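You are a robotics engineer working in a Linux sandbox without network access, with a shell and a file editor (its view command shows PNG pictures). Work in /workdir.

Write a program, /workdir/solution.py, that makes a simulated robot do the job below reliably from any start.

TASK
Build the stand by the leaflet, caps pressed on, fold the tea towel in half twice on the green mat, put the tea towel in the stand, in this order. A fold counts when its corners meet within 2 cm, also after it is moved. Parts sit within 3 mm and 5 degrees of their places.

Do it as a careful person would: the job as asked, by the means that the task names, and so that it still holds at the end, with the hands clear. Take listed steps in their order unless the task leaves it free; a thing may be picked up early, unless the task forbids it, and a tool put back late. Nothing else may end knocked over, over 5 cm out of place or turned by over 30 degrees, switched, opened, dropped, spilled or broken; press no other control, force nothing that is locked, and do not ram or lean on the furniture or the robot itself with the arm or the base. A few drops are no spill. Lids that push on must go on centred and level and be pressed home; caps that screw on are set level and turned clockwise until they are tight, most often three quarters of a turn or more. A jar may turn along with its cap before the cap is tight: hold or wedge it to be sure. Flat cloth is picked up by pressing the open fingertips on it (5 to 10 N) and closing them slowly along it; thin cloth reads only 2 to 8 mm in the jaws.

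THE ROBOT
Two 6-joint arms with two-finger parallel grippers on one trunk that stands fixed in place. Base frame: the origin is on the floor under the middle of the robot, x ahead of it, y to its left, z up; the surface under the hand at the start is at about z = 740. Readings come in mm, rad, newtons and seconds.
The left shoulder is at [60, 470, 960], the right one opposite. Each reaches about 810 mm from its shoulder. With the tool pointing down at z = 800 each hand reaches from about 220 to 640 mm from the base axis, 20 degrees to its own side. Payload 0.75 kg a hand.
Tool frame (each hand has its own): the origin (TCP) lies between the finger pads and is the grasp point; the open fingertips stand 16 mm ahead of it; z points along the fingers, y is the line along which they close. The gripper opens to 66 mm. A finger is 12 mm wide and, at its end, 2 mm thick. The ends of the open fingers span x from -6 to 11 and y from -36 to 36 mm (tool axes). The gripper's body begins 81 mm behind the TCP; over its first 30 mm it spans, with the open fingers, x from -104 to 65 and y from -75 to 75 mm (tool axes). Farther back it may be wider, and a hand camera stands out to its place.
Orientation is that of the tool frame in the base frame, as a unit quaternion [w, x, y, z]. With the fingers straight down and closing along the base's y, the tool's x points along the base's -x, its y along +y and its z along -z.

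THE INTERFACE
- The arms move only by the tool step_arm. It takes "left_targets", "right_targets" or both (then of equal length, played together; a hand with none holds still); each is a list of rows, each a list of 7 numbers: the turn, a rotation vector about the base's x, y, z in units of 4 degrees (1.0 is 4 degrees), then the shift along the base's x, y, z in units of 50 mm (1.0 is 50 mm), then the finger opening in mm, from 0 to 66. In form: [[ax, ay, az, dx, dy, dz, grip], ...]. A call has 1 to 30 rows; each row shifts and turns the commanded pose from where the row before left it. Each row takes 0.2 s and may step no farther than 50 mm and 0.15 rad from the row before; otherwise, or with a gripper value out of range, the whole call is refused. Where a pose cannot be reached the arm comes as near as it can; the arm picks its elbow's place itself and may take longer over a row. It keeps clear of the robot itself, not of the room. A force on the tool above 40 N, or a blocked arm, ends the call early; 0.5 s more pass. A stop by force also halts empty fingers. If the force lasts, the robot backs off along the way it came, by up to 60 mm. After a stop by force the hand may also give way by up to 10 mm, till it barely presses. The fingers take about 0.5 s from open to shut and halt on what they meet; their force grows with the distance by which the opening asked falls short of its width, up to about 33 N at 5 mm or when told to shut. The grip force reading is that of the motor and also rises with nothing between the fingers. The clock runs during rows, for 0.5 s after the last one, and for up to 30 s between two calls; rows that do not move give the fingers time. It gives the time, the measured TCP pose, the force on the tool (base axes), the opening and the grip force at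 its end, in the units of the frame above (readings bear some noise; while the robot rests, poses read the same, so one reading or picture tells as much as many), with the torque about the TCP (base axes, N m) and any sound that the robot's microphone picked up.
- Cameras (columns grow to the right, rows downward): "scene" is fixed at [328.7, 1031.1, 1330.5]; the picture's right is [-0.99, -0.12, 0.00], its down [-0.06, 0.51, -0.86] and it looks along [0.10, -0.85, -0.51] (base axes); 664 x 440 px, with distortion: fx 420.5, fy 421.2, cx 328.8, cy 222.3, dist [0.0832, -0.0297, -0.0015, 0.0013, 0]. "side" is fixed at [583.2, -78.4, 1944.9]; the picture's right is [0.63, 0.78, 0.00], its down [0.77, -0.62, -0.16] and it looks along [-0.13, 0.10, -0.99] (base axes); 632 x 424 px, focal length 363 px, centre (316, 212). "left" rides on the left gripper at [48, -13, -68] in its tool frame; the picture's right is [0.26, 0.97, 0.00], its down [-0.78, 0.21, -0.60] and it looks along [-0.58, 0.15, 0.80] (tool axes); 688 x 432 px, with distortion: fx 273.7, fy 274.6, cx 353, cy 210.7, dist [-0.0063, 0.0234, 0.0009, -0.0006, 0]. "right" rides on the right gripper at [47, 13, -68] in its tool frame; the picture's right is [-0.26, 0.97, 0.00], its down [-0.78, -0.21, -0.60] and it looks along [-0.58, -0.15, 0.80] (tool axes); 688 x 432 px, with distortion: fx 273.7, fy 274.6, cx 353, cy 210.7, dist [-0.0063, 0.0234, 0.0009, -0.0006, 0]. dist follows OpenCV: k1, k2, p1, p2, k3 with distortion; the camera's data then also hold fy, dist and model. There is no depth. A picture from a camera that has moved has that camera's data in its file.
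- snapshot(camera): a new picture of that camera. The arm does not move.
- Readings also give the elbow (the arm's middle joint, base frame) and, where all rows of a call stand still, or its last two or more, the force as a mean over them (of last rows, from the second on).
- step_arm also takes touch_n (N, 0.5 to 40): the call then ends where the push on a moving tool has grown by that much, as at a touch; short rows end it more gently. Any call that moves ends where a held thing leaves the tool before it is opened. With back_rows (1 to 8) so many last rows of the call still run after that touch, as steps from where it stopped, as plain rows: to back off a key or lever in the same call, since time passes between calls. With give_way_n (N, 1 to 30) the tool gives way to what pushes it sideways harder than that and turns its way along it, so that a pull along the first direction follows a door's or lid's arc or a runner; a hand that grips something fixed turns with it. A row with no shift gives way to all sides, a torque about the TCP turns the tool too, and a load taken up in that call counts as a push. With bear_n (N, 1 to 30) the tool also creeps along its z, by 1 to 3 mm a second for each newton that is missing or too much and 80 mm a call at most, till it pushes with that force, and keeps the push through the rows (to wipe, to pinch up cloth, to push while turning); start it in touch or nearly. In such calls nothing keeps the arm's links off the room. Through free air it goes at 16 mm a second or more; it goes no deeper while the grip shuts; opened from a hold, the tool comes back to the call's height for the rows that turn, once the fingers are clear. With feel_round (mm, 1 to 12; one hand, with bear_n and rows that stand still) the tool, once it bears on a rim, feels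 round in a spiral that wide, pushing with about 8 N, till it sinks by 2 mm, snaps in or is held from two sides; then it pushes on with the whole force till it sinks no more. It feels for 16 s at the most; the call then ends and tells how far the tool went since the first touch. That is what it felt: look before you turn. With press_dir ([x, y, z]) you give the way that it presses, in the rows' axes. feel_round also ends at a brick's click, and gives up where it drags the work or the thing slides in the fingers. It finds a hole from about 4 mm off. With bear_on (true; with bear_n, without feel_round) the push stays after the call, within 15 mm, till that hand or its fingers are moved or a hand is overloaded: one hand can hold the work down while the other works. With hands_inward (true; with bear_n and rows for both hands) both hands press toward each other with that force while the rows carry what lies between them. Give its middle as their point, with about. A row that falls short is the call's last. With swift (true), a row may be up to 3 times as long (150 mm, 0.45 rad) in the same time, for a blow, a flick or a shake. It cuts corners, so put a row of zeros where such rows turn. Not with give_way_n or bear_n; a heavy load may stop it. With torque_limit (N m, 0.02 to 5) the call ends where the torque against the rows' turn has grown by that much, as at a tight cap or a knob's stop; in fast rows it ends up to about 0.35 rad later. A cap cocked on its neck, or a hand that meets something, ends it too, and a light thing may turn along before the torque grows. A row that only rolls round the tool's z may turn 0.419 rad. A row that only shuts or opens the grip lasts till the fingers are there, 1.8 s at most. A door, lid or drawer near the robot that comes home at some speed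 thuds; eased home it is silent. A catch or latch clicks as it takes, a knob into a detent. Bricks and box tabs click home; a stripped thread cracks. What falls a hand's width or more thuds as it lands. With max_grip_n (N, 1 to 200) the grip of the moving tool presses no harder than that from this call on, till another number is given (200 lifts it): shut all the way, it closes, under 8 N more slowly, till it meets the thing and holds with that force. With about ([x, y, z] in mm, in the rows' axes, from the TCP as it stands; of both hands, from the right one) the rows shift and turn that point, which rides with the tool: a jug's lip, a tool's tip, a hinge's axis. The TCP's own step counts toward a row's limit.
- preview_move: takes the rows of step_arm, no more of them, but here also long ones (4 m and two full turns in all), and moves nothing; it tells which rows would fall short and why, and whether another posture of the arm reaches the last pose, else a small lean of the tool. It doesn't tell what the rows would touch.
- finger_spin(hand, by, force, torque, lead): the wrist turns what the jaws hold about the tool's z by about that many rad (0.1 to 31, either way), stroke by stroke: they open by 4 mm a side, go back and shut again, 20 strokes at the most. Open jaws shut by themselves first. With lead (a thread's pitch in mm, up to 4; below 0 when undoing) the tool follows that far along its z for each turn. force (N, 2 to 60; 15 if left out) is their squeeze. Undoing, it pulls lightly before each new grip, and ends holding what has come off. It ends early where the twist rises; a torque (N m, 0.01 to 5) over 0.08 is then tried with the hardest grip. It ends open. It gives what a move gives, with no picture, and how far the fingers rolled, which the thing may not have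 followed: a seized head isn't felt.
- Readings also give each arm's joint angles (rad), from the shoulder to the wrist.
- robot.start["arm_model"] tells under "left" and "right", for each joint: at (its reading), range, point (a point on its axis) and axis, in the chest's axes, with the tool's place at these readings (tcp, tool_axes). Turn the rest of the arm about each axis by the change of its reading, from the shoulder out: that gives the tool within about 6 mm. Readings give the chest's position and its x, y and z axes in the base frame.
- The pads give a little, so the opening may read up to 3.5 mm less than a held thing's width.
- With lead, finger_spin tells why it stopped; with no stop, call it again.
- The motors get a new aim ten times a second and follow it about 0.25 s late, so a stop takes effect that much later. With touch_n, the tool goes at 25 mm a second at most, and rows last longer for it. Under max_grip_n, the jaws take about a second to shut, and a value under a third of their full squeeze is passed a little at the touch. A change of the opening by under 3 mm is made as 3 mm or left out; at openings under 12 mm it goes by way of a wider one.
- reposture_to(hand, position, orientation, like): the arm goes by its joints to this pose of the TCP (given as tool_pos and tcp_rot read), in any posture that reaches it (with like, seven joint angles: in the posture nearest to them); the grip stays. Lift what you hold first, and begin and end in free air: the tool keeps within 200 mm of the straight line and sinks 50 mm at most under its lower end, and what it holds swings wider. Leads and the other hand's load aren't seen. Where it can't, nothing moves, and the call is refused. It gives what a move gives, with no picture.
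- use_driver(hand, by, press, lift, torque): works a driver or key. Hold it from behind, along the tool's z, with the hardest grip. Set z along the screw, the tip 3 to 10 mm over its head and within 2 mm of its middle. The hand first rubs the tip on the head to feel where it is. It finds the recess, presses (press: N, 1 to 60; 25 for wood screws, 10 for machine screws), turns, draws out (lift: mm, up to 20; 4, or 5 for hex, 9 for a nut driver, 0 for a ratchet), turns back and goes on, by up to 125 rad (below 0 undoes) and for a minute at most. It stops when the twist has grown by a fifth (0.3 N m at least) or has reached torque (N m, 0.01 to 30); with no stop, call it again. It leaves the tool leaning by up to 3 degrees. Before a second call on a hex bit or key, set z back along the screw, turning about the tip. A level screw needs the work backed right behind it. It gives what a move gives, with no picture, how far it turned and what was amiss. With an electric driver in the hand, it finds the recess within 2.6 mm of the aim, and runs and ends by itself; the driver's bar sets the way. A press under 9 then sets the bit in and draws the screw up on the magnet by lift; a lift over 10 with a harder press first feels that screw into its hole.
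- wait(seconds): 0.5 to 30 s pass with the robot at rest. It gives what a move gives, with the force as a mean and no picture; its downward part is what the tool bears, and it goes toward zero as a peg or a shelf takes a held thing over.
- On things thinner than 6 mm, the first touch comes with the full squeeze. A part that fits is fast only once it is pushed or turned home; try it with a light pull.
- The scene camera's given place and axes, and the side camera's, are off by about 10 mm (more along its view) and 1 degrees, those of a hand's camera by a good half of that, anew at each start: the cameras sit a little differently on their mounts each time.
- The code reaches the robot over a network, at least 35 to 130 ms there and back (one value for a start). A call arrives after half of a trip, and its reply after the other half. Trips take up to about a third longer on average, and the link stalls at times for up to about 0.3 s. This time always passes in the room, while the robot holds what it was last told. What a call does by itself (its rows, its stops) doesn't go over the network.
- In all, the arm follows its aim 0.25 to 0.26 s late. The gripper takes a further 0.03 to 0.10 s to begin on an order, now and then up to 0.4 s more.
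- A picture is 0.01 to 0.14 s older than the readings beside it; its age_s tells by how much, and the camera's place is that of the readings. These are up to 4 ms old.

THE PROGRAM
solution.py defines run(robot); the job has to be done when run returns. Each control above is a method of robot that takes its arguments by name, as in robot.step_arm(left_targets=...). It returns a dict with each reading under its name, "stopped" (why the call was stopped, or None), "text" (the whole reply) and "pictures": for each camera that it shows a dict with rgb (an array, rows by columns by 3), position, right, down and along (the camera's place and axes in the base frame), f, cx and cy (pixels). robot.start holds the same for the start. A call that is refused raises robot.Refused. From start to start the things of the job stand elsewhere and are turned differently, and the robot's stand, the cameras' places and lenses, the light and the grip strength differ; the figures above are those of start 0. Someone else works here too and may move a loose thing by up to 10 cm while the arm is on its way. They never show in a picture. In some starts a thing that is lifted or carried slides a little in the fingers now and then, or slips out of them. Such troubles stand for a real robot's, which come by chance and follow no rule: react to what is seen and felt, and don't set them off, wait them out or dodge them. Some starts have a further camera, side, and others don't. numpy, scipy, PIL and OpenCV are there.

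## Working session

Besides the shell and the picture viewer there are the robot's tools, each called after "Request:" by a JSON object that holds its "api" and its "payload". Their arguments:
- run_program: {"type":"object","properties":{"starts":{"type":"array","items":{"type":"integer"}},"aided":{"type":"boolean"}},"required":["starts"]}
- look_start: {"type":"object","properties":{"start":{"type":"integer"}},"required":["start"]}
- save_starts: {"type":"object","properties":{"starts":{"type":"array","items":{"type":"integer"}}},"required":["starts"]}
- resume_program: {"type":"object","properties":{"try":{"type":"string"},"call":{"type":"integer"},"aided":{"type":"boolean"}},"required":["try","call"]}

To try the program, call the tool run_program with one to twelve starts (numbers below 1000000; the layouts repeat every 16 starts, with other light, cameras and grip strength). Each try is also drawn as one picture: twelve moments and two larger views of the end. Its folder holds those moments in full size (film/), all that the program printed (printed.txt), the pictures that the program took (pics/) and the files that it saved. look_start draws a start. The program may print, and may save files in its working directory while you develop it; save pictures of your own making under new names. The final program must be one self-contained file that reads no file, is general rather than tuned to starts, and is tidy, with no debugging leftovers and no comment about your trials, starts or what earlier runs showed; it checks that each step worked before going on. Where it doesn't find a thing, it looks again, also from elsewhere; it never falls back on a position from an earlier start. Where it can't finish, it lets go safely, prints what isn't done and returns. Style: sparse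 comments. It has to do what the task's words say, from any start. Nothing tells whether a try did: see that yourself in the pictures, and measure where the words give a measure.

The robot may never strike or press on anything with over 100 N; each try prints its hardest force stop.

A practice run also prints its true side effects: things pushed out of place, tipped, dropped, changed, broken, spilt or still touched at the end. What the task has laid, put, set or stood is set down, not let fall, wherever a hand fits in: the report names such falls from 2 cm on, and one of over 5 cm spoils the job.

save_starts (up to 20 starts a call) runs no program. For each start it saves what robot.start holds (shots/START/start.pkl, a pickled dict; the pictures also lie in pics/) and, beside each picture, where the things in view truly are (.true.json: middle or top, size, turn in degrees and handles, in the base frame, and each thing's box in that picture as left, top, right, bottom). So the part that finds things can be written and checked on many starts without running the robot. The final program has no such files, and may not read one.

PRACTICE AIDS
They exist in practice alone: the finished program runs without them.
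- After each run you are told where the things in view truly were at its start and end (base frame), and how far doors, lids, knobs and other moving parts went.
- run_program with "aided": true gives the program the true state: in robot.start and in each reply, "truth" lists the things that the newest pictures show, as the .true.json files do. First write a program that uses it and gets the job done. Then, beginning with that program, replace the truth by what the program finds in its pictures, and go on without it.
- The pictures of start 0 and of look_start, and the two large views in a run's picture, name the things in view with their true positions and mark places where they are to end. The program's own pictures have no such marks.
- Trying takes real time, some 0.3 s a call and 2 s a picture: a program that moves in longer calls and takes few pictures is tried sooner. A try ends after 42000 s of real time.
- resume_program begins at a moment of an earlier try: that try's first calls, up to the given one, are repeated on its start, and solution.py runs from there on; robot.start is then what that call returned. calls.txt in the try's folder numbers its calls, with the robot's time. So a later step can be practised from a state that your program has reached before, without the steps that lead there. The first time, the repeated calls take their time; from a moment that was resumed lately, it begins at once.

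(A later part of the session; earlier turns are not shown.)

```bash
cd /workdir && cat src/g_build.py
```

```text
# ---------------------------------------------------------------- building the stand

MIDDLE = np.array([430.0, 0.0, CLOTH])
SWAP = np.array([350.0, 0.0, CLOTH])
ACROSS = rz(np.pi / 2)
LEAFLET = [(LONG, frame([0, -DOWEL_Y, 0])), (LONG, frame([0, DOWEL_Y, 0])),
           (SHORT, frame([DOWEL_X, 0, 11], ACROSS)), (SHORT, frame([-DOWEL_X, 0, 11], ACROSS)),
           (LONG, frame([0, -DOWEL_Y, 22])), (LONG, frame([0, DOWEL_Y, 22])),
           (SHORT, frame([DOWEL_X, 0, 33], ACROSS)), (SHORT, frame([-DOWEL_X, 0, 33], ACROSS)),
           (BOARD, frame([DOWEL_X, 0, 44], ACROSS))]
LEFT_VIEWS = ((300, 420, 5), (410, 330, 5), (520, 430, 5), (640, 350, 12), (750, 400, 25))
RIGHT_VIEWS = ((330, -430, 5), (500, -380, 5))
LEFT_SIDE, RIGHT_SIDE = ((200, 60), (900, 780)), ((180, -780), (820, -100))
PECKS = np.array([[-0.5, 0, 0], [-0.5, 0, 0], [-2.2, 0, 0], [0, 1.7, 0], [0, -1.7, 0], [1.5, 0, 0], [-2, 2, 0], [-2, -2, 0]])


def spine(bar, pose):
    return apply(pose, np.linspace(*bar.holes, 40)[2:-2])


class Builder(Hands):
    """Puts the stand together. The left hand passes the parts to the right one by laying them on the towel."""

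    def __init__(self, robot):
        super().__init__(robot)
        self.mat, self.stand, self.board, self.slats, self.caps, self.built = None, None, None, [], [], []

    def prepare(self):
        shots = []
        for arm in self.arms:
            self.resync(arm, tool_pose(arm.shoulder + [260, 0, 40], 0))
        for arm in self.arms:
            for pose in calibration_poses(arm, MIDDLE):
                self.move(arm, pose)
                shots.append(self.shoot(arm, 'cal'))
            self.rest(arm)
        if calibrate(self.arms, shots, MIDDLE) > 1:
            raise Trouble('the hand cameras could not be calibrated')
        self.mat = find_mat(shots)

    def survey(self, arm, views):
        return [self.look(arm, np.array([x, y, TRAY]), 0, 370, 10, tilt, 'survey') for x, y, tilt in views]

    def survey_slats(self):
        shots = self.survey(self.left, LEFT_VIEWS)
        self.slats, self.caps = find_slats(shots, *LEFT_SIDE), find_caps(shots, *LEFT_SIDE)
        say('SLATS', *['%s(%d,%d,%d)%.2f' % (bar.name[0], *pose[:3, 3], merit) for bar, pose, merit in self.slats], np.array(self.caps).ravel())  #dev

    def survey_stand(self):
        shots = self.survey(self.right, RIGHT_VIEWS)
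        self.stand, reds = find_stand(shots, *RIGHT_SIDE)
        if reds < 0.3:
            raise Trouble('the base of the stand was not found')
        return shots

    def stand_shape(self):
        corners = [apply(spot, block) for bar, spot in self.built for block in bar.shape.blocks]
        return stand_shape([(pair.min(0), pair.max(0)) for pair in corners])

    def measure_stand(self, bar=None, held=None):
        """Brings the stand's pose up to date from two close views."""
        for _ in range(2):
            ahead = bearing(self.stand[:, 0])
            shots = [self.look(self.right, apply(self.stand, spot), ahead + turn, 270, 12, tilt, 'stand')
                     for spot, turn, tilt in (([-100, 60, 0], -0.2, 16), ([100, -60, 0], 1.5, 18))]
            if bar:
                shots = [shot.without(bar.shape.corners, shot.tool @ held) for shot in shots]
            shape = self.stand_shape()
            pose = search(shape, self.stand, shots, np.array([6, 6, 0, 0, 0, 2]))
            pose, support = fit(shape, pose, shots, np.array([3, 3, 1, 0.1, 0.1, 1]))
            say('STAND', pose[:3, 3], float(deg(bearing(pose[:, 0]))), support, 'moved', (inverse(self.stand) @ pose)[:3, 3], deg(turn_of(inverse(self.stand) @ pose)))  #dev
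            keep('stand', self.calls, pose, len(self.built))  #dev
            if support > 0.6:
                self.stand = pose
                return shots
            self.survey_stand()
        raise Trouble('the stand was not found')

    def stand_stays(self, bar, held):
        """Whether one more look finds the stand where it was."""
        shot = self.look(self.right, apply(self.stand, [-100, 60, 0]), bearing(self.stand[:, 0]) - 0.2, 230, 12, 16, 'check')
        shot = shot.without(bar.shape.corners, shot.tool @ held)
        pose, support = fit(self.stand_shape(), self.stand, [shot], np.array([1, 1, 0.3, 0.1, 0.1, 0.3]))
        say('   check', support, (inverse(self.stand) @ pose)[:3, 3])  #dev
        return support > 0.5 and norm((pose - self.stand)[:2, 3]) < 1.5

    def measure(self, arm, bar, guess):
        """The pose of the bar that lies nearest to guess, and the closest picture of it."""
        for _ in range(3):
            centre, shots = apply(guess, [0, 0, SLAT_HEIGHT]), []
            for distance, tilt in ((190, 9), (250, 20)):
                shots.append(self.look(arm, centre, handy(arm, centre, bearing(guess[:, 1])), distance, tilt=tilt, tag='bar'))
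                if bar is BOARD:
                    found = [find_board(shots[-1], guess)]
                else:
                    found = [slat[1:] for slat in find_slats(shots, centre[:2] - 220, centre[:2] + 220) if slat[0] is bar]
                found = [option for option in found if norm(option[0][:2, 3] - centre[:2]) < 130]
                pose, merit = min(found or [(guess, 0)], key=lambda option: norm(option[0][:2, 3] - centre[:2]))
                say('BAR', bar.name, pose[:3, 3], float(deg(bearing(pose[:, 0]))), float(merit), len(found))  #dev
                if merit > (0.55 if bar is BOARD else 0.7):
                    break
            if merit < 0.45:
                break
            if norm(pose[:2, 3] - centre[:2]) < 20:
                return pose, shots[0]
            guess = pose
        raise Trouble(f'a {bar.name} is not where it was')

    def take(self, arm, bar, pose):
        """Grips a bar in its middle; returns its pose in the hand."""
        tips = apply(pose, [0, 0, SIGN_TOP - 22 if bar is BOARD else 3.5])
        grip = tool_pose(tips + TIP * UP, handy(arm, tips, bearing(pose[:, 0])))
        grip = leaned(arm, grip, tips, margin=0.03)
        grip = raised(grip, 6 * np.abs(grip[2, :2]).sum())
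        width = self.grasp(arm, grip, 22 if bar is BOARD else 32)
        say('TAKE', arm.name, bar.name, width, (inverse(arm.pose) @ pose)[:3, 3], deg(np.arcsin(grip[2, :2])))  #dev
        if abs(width - (7 if bar is BOARD else 17)) > 2.5:
            self.let_go(arm)
            raise Trouble(f'the {arm.name} hand missed a {bar.name}')
        return squared(inverse(arm.pose) @ pose)

    def put(self, arm, held, pose, height, *by_way_of):
        """Sets the held thing down at pose, carrying it at the given height."""
        tool = pose @ inverse(held)
        self.travel(arm, *by_way_of, raised(tool, height - pose[2, 3]), raised(tool, 20), height=height + (tool - pose)[2, 3])
        self.lower(arm, tool)
        self.let_go(arm)

    def lay_on_swap(self, arm, bar, held, height):
        pose = frame(SWAP, rz(0 if held[0, 0] < 0 else np.pi))
        level = height + held[2, 3]
        self.put(arm, held, pose, height, frame([410, 0.8 * arm.goal[1, 3], level], arm.goal[:3, :3]))
        return pose

    def park_board(self, shots):
        """Moves the price board from the base to a bare spot of the table."""
        arm = self.right
        pose, _ = self.measure(arm, BOARD, self.stand @ frame(axes=ACROSS))
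        footprint = [[x, y, 0] for x in range(-120, 121, 10) for y in (-20, 0, 20)]
        spots = [raised(self.stand @ frame([x, y, 0]), TABLE - BASE) for x, y in ((0, -190), (40, -190), (80, -190), (0, -170))]
        spot = max(spots, key=lambda spot: min(share_of(WOOD, apply(spot, footprint), shots), 0.95))
        held = self.take(arm, BOARD, pose)
        self.board = spot if held[0, 0] < 0 else spot @ HALF_TURN
        self.put(arm, held, self.board, BASE + WOOD_TOP + 22)

    def bring_near(self, bar, pose):
        """Drags a slat that lies beyond a good grip toward the robot, as far as the table is bare."""
        arm = self.left
        centre = apply(pose, [0, 0, SLAT_HEIGHT])
        heading = arm.natural_heading(centre)
        heading += wrap(bearing(pose[:, 1]) - heading, np.pi)
        ahead = toward(heading)
        shot = self.look(arm, centre - 125 * ahead, heading, 260, 4, 4, 'lane')
        lanes = [spine(bar, shifted(pose, -step * ahead - SLAT_HEIGHT * UP)) for step in range(25, 130, 5)]
        by = -max(10 + 5 * np.cumprod([share_of(WOOD, lane, [shot]) > 0.9 for lane in lanes]).sum(), 20) * ahead
        say('DRAG', centre, by)  #dev
        self.drag({arm: (centre + 2 * ahead, centre + 2 * ahead + by)}, heading, 3)
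        return shifted(pose, by)

    def pass_slat(self, bar):
        """The left hand lays the nearest slat of a kind where the right one reaches it."""
        arm = self.left
        if not any(slat[0] is bar for slat in self.slats):
            self.survey_slats()
        options = [k for k, slat in enumerate(self.slats) if slat[0] is bar]
        if not options:
            raise Trouble(f'no {bar.name} was found')
        nearest = min(options, key=lambda k: (self.slats[k][2] < 0.75, norm(self.slats[k][1][:2, 3] - arm.shoulder[:2])))
        pose, shot = self.measure(arm, bar, self.slats.pop(nearest)[1])
        for _ in range(3):
            grip = leaned(arm, tool_pose(pose[:3, 3] + TIP * UP, bearing(pose[:, 0])), pose[:3, 3], margin=0.03)
            if abs(grip[2, 1]) < np.sin(rad(13)):
                break
            pose, shot = self.measure(arm, bar, self.bring_near(bar, pose))
        held = self.take(arm, bar, pose)
        covered = np.isin(shot.colour_at(spine(bar, pose)), (PALE, RED))
        end = 1 if pose[1, 0] < 0 else -1
        if covered[::-end][:3].all():
            say('COVERED', covered.astype(int))  #dev
            self.move(arm, raised(arm.goal, 4), shifted(raised(arm.goal, 4), -end * (40 + 7 * covered.sum()) * pose[:3, 0]), speed=80)
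        pose = self.lay_on_swap(arm, bar, held, TABLE + 48)
        self.rest(arm)
        return pose

    def take_to_mount(self, bar, guess):
        """The right hand takes a bar; returns its exact pose in the hand and the pivot that the camera reads for it."""
        arm = self.right
        pose, _ = self.measure(arm, bar, guess)
        if pose[:3, 0] @ guess[:3, 0] < 0:
            pose = pose @ HALF_TURN
        held = self.take(arm, bar, pose)
        shot = self.shoot(arm, 'ref')
        pose, support = fit(bar.shape, shot.tool @ held, [shot], np.array([0.01, 1, 0.1, 0.1, 0.1, 0.5]))
        held = inverse(shot.tool) @ pose
        say('HELD', held[:3, 3], float(deg(wrap(bearing(held[:, 0]), np.pi))), deg(held[2, :2]), support)  #dev
        return held, pivot_in_hand(shot, bar, held)

    def mount(self, bar, spot, held, zero):
        """Threads the held bar on its two dowels and lowers it to its place; False if it is still in the hand."""
        arm, first, ends = self.right, held, bar.holes * [1, 1, 0]
        tool = self.stand @ spot @ inverse(held)
        if bar is not BOARD and tool[:3, 0] @ toward(handy(arm, tool[:3, 3], heading_of(tool))) > 0:
            spot = spot @ HALF_TURN
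        tops = np.where(apply(spot, ends)[:, 0] > 0, WOOD_TOP, RED_TOP)
        entry = frame([0, 0, tops.mean() - spot[2, 3]], ry((tops[0] - tops[1]) / bar.span))

        def in_hand(tag):
            return pivoted(first, pivot_in_hand(self.shoot(arm, tag), bar, first) - zero)

        def heights():
            return apply(inverse(self.stand) @ arm.pose @ held, ends)[:, 2]

        for attempt in range(3):
            if attempt or not self.stand_stays(bar, held):
                self.measure_stand(bar, held)
            place = self.stand @ spot
            place = shifted(place, rz(arm.natural_heading(place[:3, 3])) @ PECKS[self.misses % len(PECKS)])
            aim = place @ entry @ inverse(held)
            self.travel(arm, raised(aim, 20), height=BASE + WOOD_TOP + 20 + held[2, 3])
            if norm(turn_of(in_hand('hover') @ inverse(held))) > rad(0.8 if bar is BOARD else 0.4):
                say('SLID')  #dev
                return False
            bias = self.home_in(arm, raised(aim, 5), within=0.45)
            reached = arm.goal @ held @ inverse(entry)
            at = (apply(inverse(self.stand @ spot @ entry) @ arm.pose @ held, ends) - ends).ravel()  #dev
            stopped = self.sink(arm, [raised(arm.goal, aim[2, 3] - 7 - arm.goal[2, 3])], bias, 2.5)
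            if not stopped and heights().mean() > tops.mean() - 4.5:
                self.press(arm, [6, 10], tops.mean() - 5 + aim[2, 3] - (aim @ held)[2, 3] + self.stand[2, 3])
            held = in_hand('engaged')
            say('PECK', bar.name, PECKS[self.misses % len(PECKS)], heights() - tops, at, (apply(inverse(self.stand @ spot @ entry) @ arm.pose @ held, ends) - ends).ravel())  #dev
            if not stopped and (heights() < tops - 2.5).all():
                seat = frame(at_height(reached[:3, 3], place[2, 3]), rz(bearing(reached[:, 0]))) @ inverse(held)
                self.sink(arm, [raised(seat, max(tops.mean() - spot[2, 3] - 22, 2)), raised(seat, -2)], bias, 3.0)
                if heights().mean() > spot[2, 3] + 2:
                    self.press(arm, [6, 10], seat[2, 3] + 1)
                say('SEAT', heights() - spot[2, 3], arm.force, (inverse(self.stand @ spot) @ arm.pose @ held)[:3, 3])  #dev
                if heights().mean() < spot[2, 3] + 3.5:
                    self.let_go(arm)
                    return True
            self.misses += 1
            self.move(arm, raised(arm.goal, BASE + WOOD_TOP + 22 + held[2, 3] - arm.goal[2, 3]), speed=60)
            held = in_hand('lifted')
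            if norm(turn_of(held @ inverse(first))) > rad(5):
                break
        return False

    def add(self, bar, spot):
        self.misses = 0
        guess = self.board if bar is BOARD else self.pass_slat(bar)
        for _ in range(6):
            held, zero = self.take_to_mount(bar, guess)
            if self.mount(bar, spot, held, zero):
                self.built.append((bar, spot))
                shots = self.measure_stand()
                say('BUILT', len(self.built), float(share_of(bar.colour, spine(bar, self.stand @ spot), shots)), 'call', self.calls)  #dev
                return
            if bar is BOARD:
                self.put(self.right, held, guess, BASE + WOOD_TOP + 22)
            else:
                guess = self.lay_on_swap(self.right, bar, held, BASE + WOOD_TOP + 22)
        raise Trouble(f'a {bar.name} does not go on its dowels')

    def measure_cap(self, arm, spot):
        for _ in range(3):
            heading = arm.natural_heading(spot)
            shots = [self.look(arm, spot, heading, 160, 14, 12, 'cap')]
            found = find_caps(shots, spot[:2] - 130, spot[:2] + 130)
            if not found:
                break
            aimed, spot = spot, min(found, key=lambda cap: norm(cap - spot))
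            if norm(aimed - spot) < 25:
                shots.append(self.look(arm, spot, heading - arm.side * 0.5, 190, 14, 38, 'cap'))
                pose, overlap = cap_pose(shots, spot)
                say('CAP', pose[:3, 3], pose[:3, 2], overlap)  #dev
                if overlap > 0.8:
                    return pose
        raise Trouble('a cap is not where it was')

    def take_cap(self, arm, pose, grip):
        width = self.grasp(arm, grip, 38)
        say('TAKE cap', width, (inverse(arm.pose) @ pose)[:3, 3], deg(np.arcsin(grip[2, :2])))  #dev
        if not 19 < width < 25:
            self.let_go(arm)
            raise Trouble(f'the {arm.name} hand missed a cap')
        held = inverse(arm.pose) @ pose
        held[1, 3] = 0
        return held

    def take_upright_cap(self, arm, pose):
        tips = pose[:3, 3] - 4.5 * UP
        grip = leaned(arm, tool_pose(tips + TIP * UP, arm.natural_heading(tips)), pose[:3, 3] + 3 * UP, margin=0.03)
        return self.take_cap(arm, frame(pose[:3, 3], rz(heading_of(grip))), grip)

    def turn_cap(self, arm, pose):
        """Takes a cap that is not upright with the hand leaning one way and sets it down leaning the other."""
        centre, head = pose[:3, 3], pose[:3, 2]
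        heading = bearing(head) if head[2] > -0.9 else arm.natural_heading(centre)
        way = np.sign(toward(heading) @ toward(handy(arm, centre, heading)))
        grip = tool_pose(centre, handy(arm, centre, heading), -way * rad(33))
        grip = leaned(arm, shifted(grip, -9 * grip[:3, 2]), centre, margin=0.03)
        held = self.take_cap(arm, pose, grip)
        tool = tool_pose(SWAP, arm.natural_heading(SWAP) * 0.5, way * rad(35))
        place = frame(SWAP + 13 * UP, (tool @ held)[:3, :3])
        say('TURN', place[:3, 2])  #dev
        self.put(arm, held, place, TABLE + 55)
        return place[:3, 3]

    def pass_cap(self):
        """The left hand stands a cap where the right one reaches it."""
        arm = self.left
        if not self.caps:
            self.survey_slats()
        if not self.caps:
            raise Trouble('no cap was found')
        self.caps.sort(key=lambda spot: -norm(spot - arm.shoulder))
        spot = self.caps.pop()
        for _ in range(4):
            pose = self.measure_cap(arm, spot)
            if pose[2, 2] > 0.9:
                break
            spot = self.turn_cap(arm, pose)
        else:
            raise Trouble('a cap does not stand upright')
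        if norm(pose[:2, 3] - SWAP[:2]) > 35:
            held = self.take_upright_cap(arm, pose)
            pose = frame(SWAP + CAP_HEIGHT / 2 * UP, rz(arm.natural_heading(SWAP)))
            self.put(arm, held, pose, TABLE + 55)
        self.rest(arm)
        return pose[:3, 3]

    def add_cap(self, y):
        arm = self.right
        spot = self.pass_cap()
        held = self.take_upright_cap(arm, self.measure_cap(arm, spot))
        top = apply(self.stand, [-DOWEL_X, y, RED_TOP])
        heading = arm.natural_heading(top)
        shot = self.look(arm, top, heading, 125, 14, 10, 'stub')
        stub, overlap = match(STUB, frame(top), [shot], [red_near(shot, top - 5 * UP, 12)], [2, 2, 0, 0])
        cap = shot.tool @ held
        seen, covers = match(CAP, cap, [shot], [red_near(shot, cap[:3, 3], 15)], [1, 1, 0, 0])
        say('STUB', stub[:3, 3] - top, overlap, 'in hand', (inverse(cap) @ seen)[:3, 3], covers)  #dev
        aim = frame(stub[:3, 3] + CAP_HEIGHT / 2 * UP, rz(heading - arm.side * CAMERA_TURN)) @ inverse(held)
        self.move(arm, raised(aim, 22))
        bias = self.home_in(arm, raised(aim, 4), within=0.3)
        self.shoot(arm, 'hovercap')
        self.sink(arm, [raised(arm.goal, -4)], bias, 1.0)
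        arm.goal = aim
        say('   touch', (arm.pose - aim)[:3, 3], arm.force)  #dev
        self.press(arm, [3, 6, 10, 14, 18, 22, 26, 26], 0)
        self.shoot(arm, 'pressed')
        self.press(arm, [3], 0)
        self.let_go(arm)
        seat = apply(self.stand, [-DOWEL_X, y, SLATS_TOP + CAP_HEIGHT / 2])
        pose = self.measure_cap(arm, seat)
        say('CAPPED', pose[:3, 3] - seat)  #dev
        self.measure_stand()
```

```bash
cd /workdir && cat src/e_find.py; cat dev/devtools.py dev/e29.py dev/e26.py dev/e24.py dev/t30.py dev/t28.py dev/lg.sh
```

```text
# ---------------------------------------------------------------- the parts and how they are found

SLAT_WIDTH, SLAT_HEIGHT, HOLE, HOLE_INSET = 18.0, 11.0, 4.85, 10.0
BASE, TRAY = TABLE + 12.0, TABLE + 9.0
DOWEL_X, DOWEL_Y, DOWEL, RED_TOP, WOOD_TOP = 130.0, 100.0, 3.95, 55.0, 67.0
CAP_HEIGHT, SIGN_TOP, SLATS_TOP = 19.0, 53.0, 44.0
MAT, TOWEL, STRIP, FOLDED = np.array([[170.0, 240.0], [140.0, 200.0], [70.0, 200.0], [70.0, 100.0]])
HALF_TURN = frame(axes=rz(np.pi))


class Bar:
    """A kind of slat. Its frame lies in the middle of its underside, with x along it."""

    def __init__(self, name, colour, length, sign=()):
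        self.name, self.colour, self.length = name, colour, length
        self.span = length - 2 * HOLE_INSET
        self.block = np.array([[-length / 2, -SLAT_WIDTH / 2, 0], [length / 2, SLAT_WIDTH / 2, SLAT_HEIGHT]])
        self.holes = np.array([[side * self.span / 2, 0, SLAT_HEIGHT] for side in (-1, 1)])
        self.shape = Shape([self.block, *sign], rings=[(*hole, HOLE) for hole in self.holes])


LONG, SHORT = Bar('long slat', WOOD, 280.0), Bar('short slat', TEAL, 220.0)
BOARD = Bar('price board', DARK, 220.0, [[[-80, -3.8, SLAT_HEIGHT], [80, 3.8, SIGN_TOP]]])


def discs(*profile):
    return np.concatenate([ring(0, 0, z, radius, np.arange(28) * np.pi / 14)[0] for z, radius in profile])


# The cap's frame lies in its middle, with z toward its head; the stub's lies in the top of a red dowel.
CAP = [discs((-9.5, 11), (4, 11)), discs((4, 11), (6.5, 12), (8.5, 11.3), (9.5, 9.3))]
STUB = [discs((SLATS_TOP - RED_TOP, DOWEL), (-1, DOWEL), (0, DOWEL - 0.8))]


def stand_shape(screens=()):
    """The stand's frame lies in the middle of the base's top, with x toward the wooden dowels."""
    rods = [(x, y, 0, WOOD_TOP if x > 0 else RED_TOP, DOWEL) for x in (-DOWEL_X, DOWEL_X) for y in (-DOWEL_Y, DOWEL_Y)]
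    return Shape([[[-143, -113, -12], [143, 113, 0]]], rods, screens=screens)


def share_of(colour, points, shots):
    """Which share of the points has that colour, going by the pictures that see them."""
    seen = np.array([shot.colour_at(points) for shot in shots])
    return (seen == colour).sum(0).sum(-1) / np.maximum((seen > 0).sum(0).sum(-1), 1)


def best_rectangle(chart, merits, half_x, half_y, band, step):
    """The level pose (height zero) of the rectangle with the most merit just inside it and the least just outside.

    Also gives the share of its outline that the merits bear out.
    """
    reach = int((np.hypot(half_x, half_y) + band) / chart.cell)
    x, y = np.meshgrid(*[np.arange(-reach, reach + 1) * chart.cell] * 2)
    peaks = []
    for turn in rad(np.arange(-90, 90, step)):
        c, s = np.cos(turn), np.sin(turn)
        out = np.maximum(np.abs(c * x + s * y) - half_x, np.abs(c * y - s * x) - half_y)
        mask = (-np.clip(2 * out / chart.cell, -1, 1) * (np.abs(out) < band)).astype(np.float32)
        merit = cv2.filter2D(merits.astype(np.float32), -1, mask, borderType=cv2.BORDER_CONSTANT) / np.abs(mask).sum()
        peaks.append((merit.max(), turn, chart.place(np.unravel_index(merit.argmax(), merit.shape)[::-1])))
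    share, turn, spot = max(peaks, key=lambda peak: peak[0])
    return frame(at_height(spot, 0), rz(turn)), share


def find_holes(shot, chart, z):
    """Dark spots in wood or teal: (colour, place)."""
    holes, turns = [], np.arange(8) * np.pi / 4
    green = lookup(shot.smooth[..., 1] * shot.clear, chart.pixels(shot, z))
    around = np.sort([np.roll(green, (6.8 / chart.cell * toward(turn)[:2]).round().astype(int), (1, 0))
                      for turn in turns], axis=0)
    depth = cv2.GaussianBlur(green, (0, 0), 2.2 / chart.cell) / (around[1:4].mean(0) + 1)
    lowest = (depth == cv2.erode(depth, np.ones((11, 11)))) & (depth < 0.9) & (around[0] > 0)
    for spot in chart.place(np.argwhere(lowest)[:, ::-1]):
        rim = shot.colour_at(ring(*spot, z, 7.0, turns)[0])
        if shot.colour_at([[*spot, z]])[0] not in (UNSEEN, RED):
            holes += [(colour, at_height(spot, z)) for colour in (WOOD, TEAL) if (rim == colour).sum() >= 5]
    return holes


def slat_guesses(shot, bar, holes):
    """Poses in which the bar might lie, going by two of the holes, or by one and the edges that run from it."""
    eye, line = shot.camera[:3, 3], np.linspace(12, bar.span - 40, 30)[:, None]
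    for first, second in itertools.combinations(holes, 2):
        scale = bar.span / norm(second - first)
        middle = eye + scale * ((first + second) / 2 - eye) - SLAT_HEIGHT * UP
        if -8 < middle[2] - TABLE < 35 and share_of(bar.colour, first + line * unit(second - first), [shot]) > 0.6:
            yield frame(middle, rz(bearing(second - first)))
    axes = np.array([rz(turn) for turn in rad(np.arange(0, 360, 0.5))])
    for spot in holes:
        lanes = [spot + line * axes[:, None, :, 0] + side * axes[:, None, :, 1] for side in (-13, -5, 5, 13)]
        shades = [lookup(shot.smooth * shot.clear[..., None], shot.project(lane)) for lane in lanes]
        seen = np.min(shades, axis=(0, 3)) > 0
        steps = [np.minimum(norm(a - b, axis=2) / (norm(a + b, axis=2) + 1), 0.08) for a, b in (shades[:2], shades[2:])]
        filled = np.minimum(share_of(bar.colour, lanes[1], [shot]), share_of(bar.colour, lanes[2], [shot]))
        best = (filled + (seen * sum(steps)).sum(1) / (seen.sum(1) + 3)).argmax()
        for level in (TABLE, TRAY) if filled[best] > 0.7 else ():
            hole = eye + (spot - eye) * (level + SLAT_HEIGHT - eye[2]) / (spot[2] - eye[2])
            yield frame(hole + bar.span / 2 * axes[best, :, 0] - SLAT_HEIGHT * UP, axes[best])


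def find_slats(shots, low, high):
    """The slats that lie flat in a region: (bar, pose, merit), best first. One end may be covered."""
    chart, found = Chart(low, high, 1.0), []
    every = {shot: find_holes(shot, chart, TRAY + 7) for shot in shots}
    marks = {shot: shot.project([spot for _, spot in holes]) for shot, holes in every.items() if holes}
    for shot, holes in every.items():
        for bar in (LONG, SHORT):
            spine, spread = np.linspace(*bar.holes, 30), np.array([2, 2, 2, 0.1, 0.5, 1])
            for guess in slat_guesses(shot, bar, [spot for colour, spot in holes if colour == bar.colour]):
                pose, support = fit(bar.shape, guess, [shot], spread)
                if support > 0.5 and len(shots) > 1:
                    pose, support = fit(bar.shape, pose, shots, spread)
                colours = np.array([other.colour_at(apply(pose, spine)) for other in shots])
                if support > 0.5 and (colours == bar.colour).any(0).sum() > 10:
                    matched = sum(any(norm(pixels - other.project(hole), axis=1).min() < 4 for other, pixels in marks.items())
                                  for hole in apply(pose, bar.holes))
                    found.append((bar, pose, support * np.sqrt(np.mean(colours.any(0))) * (0.6 + 0.2 * matched)))
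    slats = []
    for bar, pose, merit in sorted(found, key=lambda slat: -slat[2]):
        if not any(lies_along(bar, pose, other, 14 if merit > 0.7 else 24) for _, other, _ in slats):
            slats.append((bar, pose, merit))
    return slats


def lies_along(bar, pose, other, within):
    ends = apply(inverse(other) @ pose, bar.holes)
    return abs(ends[:, 1].mean()) < within and abs(ends[:, 0].mean()) < bar.span / 2 and np.ptp(ends[:, 1]) < 50


def find_board(shot, near):
    """The price board standing within reach of a pose, and its merit. Its lettering faces its own y."""
    grey = shot.smooth.max(2)
    dark = (grey < 0.42 * np.percentile(grey[shot.clear > 0], 90)) & (shot.colours == DARK)
    merits = (2.0 * cv2.morphologyEx(dark.astype(np.uint8), cv2.MORPH_CLOSE, np.ones((9, 9))) - 1) * shot.clear
    chart = Chart(near[:2, 3] - 250, near[:2, 3] + 250, 2.0)
    level = raised(best_rectangle(chart, lookup(merits, chart.pixels(shot, near[2, 3] + 15)), 108, 14, 14, 1.0)[0], near[2, 3])
    options = []
    for across in range(-15, 16, 3):
        pose = search(BOARD.shape, level @ frame([0, across, 0]), [shot], np.array([6, 1.5, 0, 0, 0, 1.5]), 1500)
        options.append(fit(BOARD.shape, pose, [shot], np.array([2, 2, 2, 0.1, 0.3, 1])))
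    pose, support = max(options, key=lambda option: (merits * shot.cover(BOARD.shape.corners, option[0])).sum())
    side = np.sign(apply(inverse(pose), shot.camera[:3, 3])[1])
    face = apply(pose, [[x, 3.8 * side, z] for x in range(-70, 70, 2) for z in range(22, 44, 2)])
    shades = lookup(grey, shot.project(face))
    lettered = np.mean(shades > 1.6 * np.percentile(shades, 25)) > 0.06
    say('   board', pose[:3, 3], support, float(np.mean(shades > 1.6 * np.percentile(shades, 25))))  #dev
    filled = merits[shot.cover(BOARD.shape.corners, pose) > 0].mean()
    return pose if lettered == (side > 0) else pose @ HALF_TURN, support * (filled > 0.6)


def squared(held):
    """The pose in the hand that the pads give a bar: midway between them and parallel to them."""
    along, across = unit(held[:3, 0] * [1, 0, 1]), np.sign(held[1, 1]) * np.array([0, 1, 0])
    return frame(held[:3, 3] * [1, 0, 1], np.c_[along, across, np.cross(along, across)])


def pivoted(held, angle):
    pads = np.array([1.0, 0.0, 11.0])
    return frame(pads, ry(angle)) @ shifted(held, -pads)


def pivot_in_hand(shot, bar, held):
    """How far a held bar has turned between the pads, going by its far hole or the edges of its sign."""
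    if bar is BOARD:
        pose, _ = fit(bar.shape, shot.tool @ held, [shot], np.array([0.01, 0.1, 0.01, 0.01, 5, 0.01]))
        say('      pivot', float(deg(turn_of(inverse(shot.tool) @ pose @ inverse(held))[1])), _)  #dev
        return turn_of(inverse(shot.tool) @ pose @ inverse(held))[1]
    angles = rad(np.arange(-10, 10, 0.04))
    line = [[-np.sign(held[0, 0]) * (bar.span / 2 + x), y, SLAT_HEIGHT] for x in range(-9, 10) for y in (-1.5, 0, 1.5)]
    pixels = shot.project([apply(shot.tool @ pivoted(held, angle), line) for angle in angles])
    shades = lookup(shot.smooth[..., 1], pixels).reshape(len(angles), -1, 3).mean(2) + 5
    depth = shades[:, 5:14].mean(1) / np.minimum(shades[:, :4].mean(1), shades[:, 15:].mean(1))
    say('      pivot', float(deg(angles[depth.argmin()])), float(depth.min()))  #dev
    return angles[depth.argmin()]


def find_stand(shots, low, high):
    """The stand's rough pose, and whether its red dowels are where that puts them."""
    chart = Chart(low, high, 3.0)
    colours = chart.colours(shots, BASE)
    pale = np.select([colours == PALE, (colours == WOOD) | (colours == GREEN) | (colours == RED)], [1, -1], 0)
    pose, shape = raised(best_rectangle(chart, pale, 143, 113, 20, 2.0)[0], BASE), stand_shape()
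    pose = search(shape, pose, shots, np.array([6, 6, 0, 0, 0, 2]))
    pose, _ = fit(shape, pose, shots, np.array([3, 3, 2, 0.2, 0.2, 1]))
    shafts = [[-DOWEL_X, y, z] for y in (-DOWEL_Y, DOWEL_Y) for z in range(10, 54, 3)]
    pose = max((pose, pose @ HALF_TURN), key=lambda option: share_of(RED, apply(option, shafts), shots))
    return pose, share_of(RED, apply(pose, shafts), shots)


def solid_red(red, scale):
    """The parts of a red mask, at scale pixels to the mm, that are as broad as a cap; printed lines are not."""
    _, labels, stats, _ = cv2.connectedComponentsWithStats((~red).astype(np.uint8), connectivity=4)
    filled = (red | (stats[labels, cv2.CC_STAT_AREA] < 80 * scale ** 2)).astype(np.uint8)
    size = int(8 * scale) * 2 + 1
    core = cv2.morphologyEx(filled, cv2.MORPH_OPEN, cv2.getStructuringElement(cv2.MORPH_ELLIPSE, (size, size)))
    return filled & cv2.dilate(core, np.ones((int(scale) * 2 + 1,) * 2))


def find_caps(shots, low, high):
    """Rough places of the red blobs of a cap's size."""
    level, chart, caps = TRAY + 8, Chart(low, high, 1.0), []
    for shot in shots:
        colours = lookup(shot.colours, chart.pixels(shot, level), cv2.INTER_NEAREST)
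        _, _, stats, middles = cv2.connectedComponentsWithStats(solid_red(colours == RED, 1.0))
        for area, spot in zip(stats[1:, cv2.CC_STAT_AREA], chart.place(middles[1:])):
            if area < 1400:
                caps.append((norm(spot - shot.camera[:2, 3]), at_height(spot, level)))
    kept = []
    for _, spot in sorted(caps, key=lambda cap: cap[0]):
        if all(norm(spot - other) > 22 for other in kept):
            kept.append(spot)
    return kept


def red_near(shot, centre, reach):
    return (shot.colours == RED) & (shot.cover([discs((-reach, reach), (reach, reach))], frame(centre)) > 0)


def match(solids, pose, shots, blobs, steps):
    """Moves pose along x, y, z and about z until its outlines best cover the blobs; returns it and the overlap."""
    def overlap(pose):
        masks = [shot.cover(solids, pose) & shot.clear for shot in shots]
        both = sum(cv2.countNonZero(mask & blob) for mask, blob in zip(masks, blobs))
        return both / max(sum(map(cv2.countNonZero, masks + blobs)) - both, 1)

    blobs, best = [blob.astype(np.uint8) for blob in blobs], -1.0
    moves = [move for move in np.r_[np.diag(steps), -np.diag(steps)] if move.any()]
    for share in (1, 0.5, 0.25, 0.1, 0.05):
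        for _ in range(12):
            options = [frame(pose[:3, 3] + share * move[:3], rz(rad(share * move[3])) @ pose[:3, :3]) for move in moves]
            score, option = max(((overlap(option), option) for option in [pose] + options), key=lambda pair: pair[0])
            if score <= best:
                break
            best, pose = score, option
    return pose, best


def cap_pose(shots, spot):
    """The pose of the cap at spot, upright, on its side or on its head, and how well it fits."""
    blobs = [solid_red(red_near(shot, spot, 26), shot.lens[0, 0] / norm(spot - shot.camera[:3, 3])) for shot in shots]
    pose, overlap = match(CAP, frame(spot), shots, blobs, [3, 3, 3, 0])
    options = [match(CAP, frame(pose[:3, 3], axes), shots, blobs, [1, 1, 1, turn])
               for axes, turn in [(rx(np.pi), 0)] + [(rz(rad(turn)) @ ry(rad(86)), 15) for turn in range(0, 360, 60)]]
    other = max(options, key=lambda option: option[1])
    say('   cap', pose[:3, 3], overlap, np.array([option[1] for option in options]))  #dev
    return other if other[1] > overlap + 0.015 else (pose, overlap)


def find_mat(shots):
    chart = Chart((200, -520), (780, 460), 4.0)
    colours = chart.colours(shots, TABLE)
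    return raised(best_rectangle(chart, 1.0 * (colours == GREEN) - (colours == WOOD), *MAT, 20, 2.0)[0], CLOTH)


class ClothView:
    """Tells cloth from what it lies on in some pictures. Poses of cloth are level."""

    def __init__(self, shots, mat):
        self.shots, self.mat = shots, mat

    def merits(self, chart):
        colours = chart.colours(self.shots, CLOTH)
        local = apply(inverse(self.mat), np.stack([chart.x, chart.y, 0 * chart.x], -1))
        on_mat = (np.abs(local[..., :2]) < MAT - 6).all(-1)
        cloth = np.isin(colours, (PALE, RED)) | on_mat & np.isin(colours, (WOOD, DARK))
        return np.select([cloth, colours == UNSEEN], [1, 0], -1).astype(np.float32)

    def whole(self, half):
        """The rectangle of cloth with these half sizes, x pointing away from the robot, and how well it fits."""
        chart = Chart((150, -480), (780, 460), 3.0)
        pose, share = best_rectangle(chart, self.merits(chart), *half, 24, 2.0)
        return raised(pose, CLOTH), share

    def corner(self, guess, side, legs, reach, turns=12):
        """The corner near guess, where the edge that x points out of meets the one on the given side, and how clear it is.

        legs are the lengths of the two edges to go by.
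        """
        size = max(legs) + 1.5 * reach + 10
        chart, peaks = Chart(guess[:2, 3] - size, guess[:2, 3] + size, 1.0), []
        merits = self.merits(chart)
        x, y = np.meshgrid(*[np.arange(-leg - reach - 6, reach + 7) for leg in legs[::-1]], indexing='ij')
        spots, near = np.stack([x + 0.5, side * (y + 0.5), 0 * x], -1), np.maximum(np.abs(x), np.abs(y)) <= reach
        for turn in rad(np.arange(-turns, turns + 1, 1.5)):
            pose = guess @ frame(axes=rz(turn))
            seen = lookup(merits, chart.cells(apply(pose, spots - [0.5, side * 0.5, 0])), cv2.INTER_NEAREST)
            shares = []
            for axis, leg in enumerate(legs):
                steps = np.mean([(np.roll(seen, k, axis) > 0) & (np.roll(seen, -1 - k, axis) < 0) for k in range(5)], axis=0)
                total = np.cumsum(steps, 1 - axis)
                shares.append((total - np.roll(total, leg, 1 - axis)) / leg)
            merit = np.sqrt(np.maximum(shares[0] * shares[1], 0)) * near
            peaks.append((merit.max(), pose @ frame(spots.reshape(-1, 3)[merit.argmax()])))
        share, pose = max(peaks, key=lambda peak: peak[0])
        return pose, share
def load_cal(rig, run):
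    with open(f'/workdir/runs/{run}/log.pkl', 'rb') as f:
        while True:
            try: e = pickle.load(f)
            except Exception: break
            if e[0] == 'shot':
                arm = getattr(rig, e[3]); arm.errors = e[5]; arm.mount = e[6]
    for arm in rig.arms: arm.goal = arm.pose

def watch(rig, arm, target, heading, distance, tilt):
    rig.travel(arm, view_pose(arm, target, heading, distance, 10, tilt), opening=66)
    rig.watcher = arm.name

def peek(rig, tag, cams=('scene',)):
    cams = ([rig.watcher] if getattr(rig, 'watcher', None) else []) + list(cams)
    for c in cams:
        r = rig.robot.snapshot(camera=c); rig.calls += 1
        keep('peek', tag, c, r['pictures'][c]['rgb'])
    rig.truth = r.get('truth')
    for t in rig.truth or []:
        if t['name'] == 'tea towel':
            c = np.array(t['own_corners'])
            f = lambda v: str(np.round(v).astype(int).tolist()).replace(' ', '')
            say('PEEK', rig.calls, tag, f(c), 'gaps', f(c[3] - c[0]), f(c[2] - c[1]), *(['second', f(c[0] - c[1]), f(c[3] - c[2]), 'worst', round(max(norm(a - b) for a in c for b in c))] if norm(c[0] - c[1]) < 100 else []))
            return np.array(t['own_corners'])

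def rest_pose(arm):
    return tool_pose(arm.shoulder + [260, 0, 40], 0)

def resumed(robot, s, cal):
    now = robot.start
    class R:
        start = pickle.load(open(f'/workdir/shots/{s}/start.pkl', 'rb'))
    rig = Rig(R); rig.robot = robot
    rig.note(robot.wait(seconds=0.5)); load_cal(rig, cal)
    for arm in rig.arms:
        arm.aim = arm.read.copy()
        arm.grip = 0 if arm.opening < 12 else min(66, arm.opening)
    return rig

def run_number():
    import os
    return int(os.path.basename(os.getcwd()).split('_')[0])

def log_of(run):
    out = []
    with open(f'/workdir/runs/{run}/log.pkl', 'rb') as f:
        while True:
            try: out.append(pickle.load(f))
            except Exception: return out

def resumed_job(cls, robot, runs, built=None):
    """runs: the chain of runs; the first holds the calibration."""
    class R:
        start = pickle.load(open(f'/workdir/shots/{int(runs[0].split("start")[1]) % 16}/start.pkl', 'rb'))
    job = cls(R); job.robot = robot
    job.note(robot.wait(seconds=0.5)); load_cal(job, runs[0])
    E = log_of(runs[0])
    for arm in job.arms:
        arm.aim = arm.read.copy(); arm.grip = 0 if arm.opening < 25 else min(66, arm.opening)
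        o, arm.opening = arm.opening, 66
        balance(arm, [Shot(e[4], arm) for e in E if e[0] == 'shot' and e[2] == 'cal' and e[3] == arm.name], MIDDLE); arm.opening = o
    E = [e for run in runs for e in log_of(run) if e[0] == 'stand' and (built is None or e[3] <= built)]
    job.stand, job.built = E[-1][2], LEAFLET[:E[-1][3]]
    job.board = raised(job.stand @ frame([0, -190, 0]), TABLE - BASE)
    for arm in job.arms: job.resync(arm, raised(arm.pose, 5))
    return job

def resumed_cloth(cls, robot, run):
    class R:
        start = pickle.load(open(f'/workdir/shots/{int(run.split("start")[1]) % 16}/start.pkl', 'rb'))
    job = cls(R); job.robot = robot
    job.note(robot.wait(seconds=0.5)); load_cal(job, run)
    E = [e for e in log_of(run) if e[0] == 'shot']
    now = {arm: arm.opening for arm in job.arms}
    for arm in job.arms: arm.opening = 66
    get = lambda tag: [Shot(e[4], getattr(job, e[3])) for e in E if e[2] == tag]
    for arm in job.arms: balance(arm, get('cal'), MIDDLE)
    job.mat = find_mat(get('cal'))
    job.stand, _ = find_stand([s for s in get('survey') if s.arm is job.right][:2], *RIGHT_SIDE)
    for arm in job.arms:
        arm.opening = now[arm]
        arm.aim = arm.read.copy(); arm.grip = 0 if arm.opening < 25 else min(66, arm.opening)
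        job.resync(arm, raised(arm.pose, 5))
    return job
SOURCES = {12: '044_start12', 5: '044_start5', 9: '045_start9', 2: '045_start2', 7: '045_start7'}
VARIANTS = {}
def source():
    import os
    return SOURCES[int(os.path.basename(os.getcwd()).split('start')[1].split('_')[0])]
def run(robot):
    try:
        P.update(VARIANTS.get(run_number(), {})); say(P)
        job = resumed_cloth(Folder, robot, source())
        edge = [e for e in log_of(source()) if e[0] == 'edge'][-1][1]
        peek(job, 'start')
        end, side = job.fold_across(edge)
        job.look(job.right, apply(end, [-80, 0, 0]), 0.5, 300, 13, 25, 'folded'); job.rest(job.right)
        say('FOLD2 done', job.calls); keep('end', end, side)
    except Exception:
        say(traceback.format_exc())
def run(robot):
    try:
        job = Folder(robot)
        job.prepare()
        job.park_board(job.survey_stand())
        job.rest(job.right)
        edge = job.fold_lengthwise()
        for arm in job.arms:
            job.look(arm, apply(edge, [-40, arm.side * 170, 0]), 0, 260, 13, 12, 'strip')
            job.rest(arm)
        say('FOLD1 done', job.calls); keep('edge', edge)
    except Exception:
        say(traceback.format_exc())
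def run(robot):
    try:
        job = Builder(robot)
        job.prepare()
        job.survey_slats()
        shots = job.survey_stand()
        job.measure_stand()
        job.park_board(shots)
        job.measure_stand()
        for bar, spot in LEAFLET:
            job.add(bar, spot)
        for y in (-DOWEL_Y, DOWEL_Y):
            say('CAP START', job.calls)
            job.add_cap(y)
    except Exception:
        say(traceback.format_exc())
from lib import *
# scene peeks cropped round the mat, plus hand shots with given tags
r=sys.argv[1]; skip=sys.argv[2].split(',') if len(sys.argv)>2 else []
P,L=peeks(r); g=P[0].astype(int); m=(g[...,1]>1.3*g[...,0])&(g[...,1]>1.15*g[...,2])&(g[...,1]>40); y,x=np.median(np.argwhere(m),0).astype(int)
x=int(np.clip(x,150,P[0].shape[1]-150)); y=int(np.clip(y,150,P[0].shape[0]-80))
ims=[cv2.resize(p[y-150:y+80,x-150:x+150],None,fx=1.25,fy=1.25,interpolation=cv2.INTER_CUBIC) for p,l in zip(P,L) if l not in skip]; lab=[l for l in L if l not in skip]
for s in shots(r,tint=False):
    if len(sys.argv)>3 and s.tag in sys.argv[3].split(','): ims.append(s.rgb[:287,165:540]); lab.append(s.tag+' '+s.arm.name)
grid(ims,cols=4,labels=lab)
from lib import *
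tags=sys.argv[1].split(','); ims=[];lab=[]
for r in sys.argv[2:]:
    E=records(r,'peek')
    for t in tags:
        Q=[e for e in E if e[1]==t and e[2]!='scene']
        if Q: ims.append(cv2.resize(Q[-1][3][0:190,230:480],None,fx=1.5,fy=1.5,interpolation=cv2.INTER_CUBIC))
        else: ims.append(np.zeros((10,10,3),np.uint8))
        lab.append(r+' '+t)
grid(ims,cols=len(tags),labels=lab)
#!/bin/bash
pat=$1; shift
for r in "$@"; do for d in /workdir/runs/${r}*; do echo "== $(basename $d)"; grep -E "$pat|Error|Trouble|STOP" $d/log.txt | cut -c1-200; done; done
```

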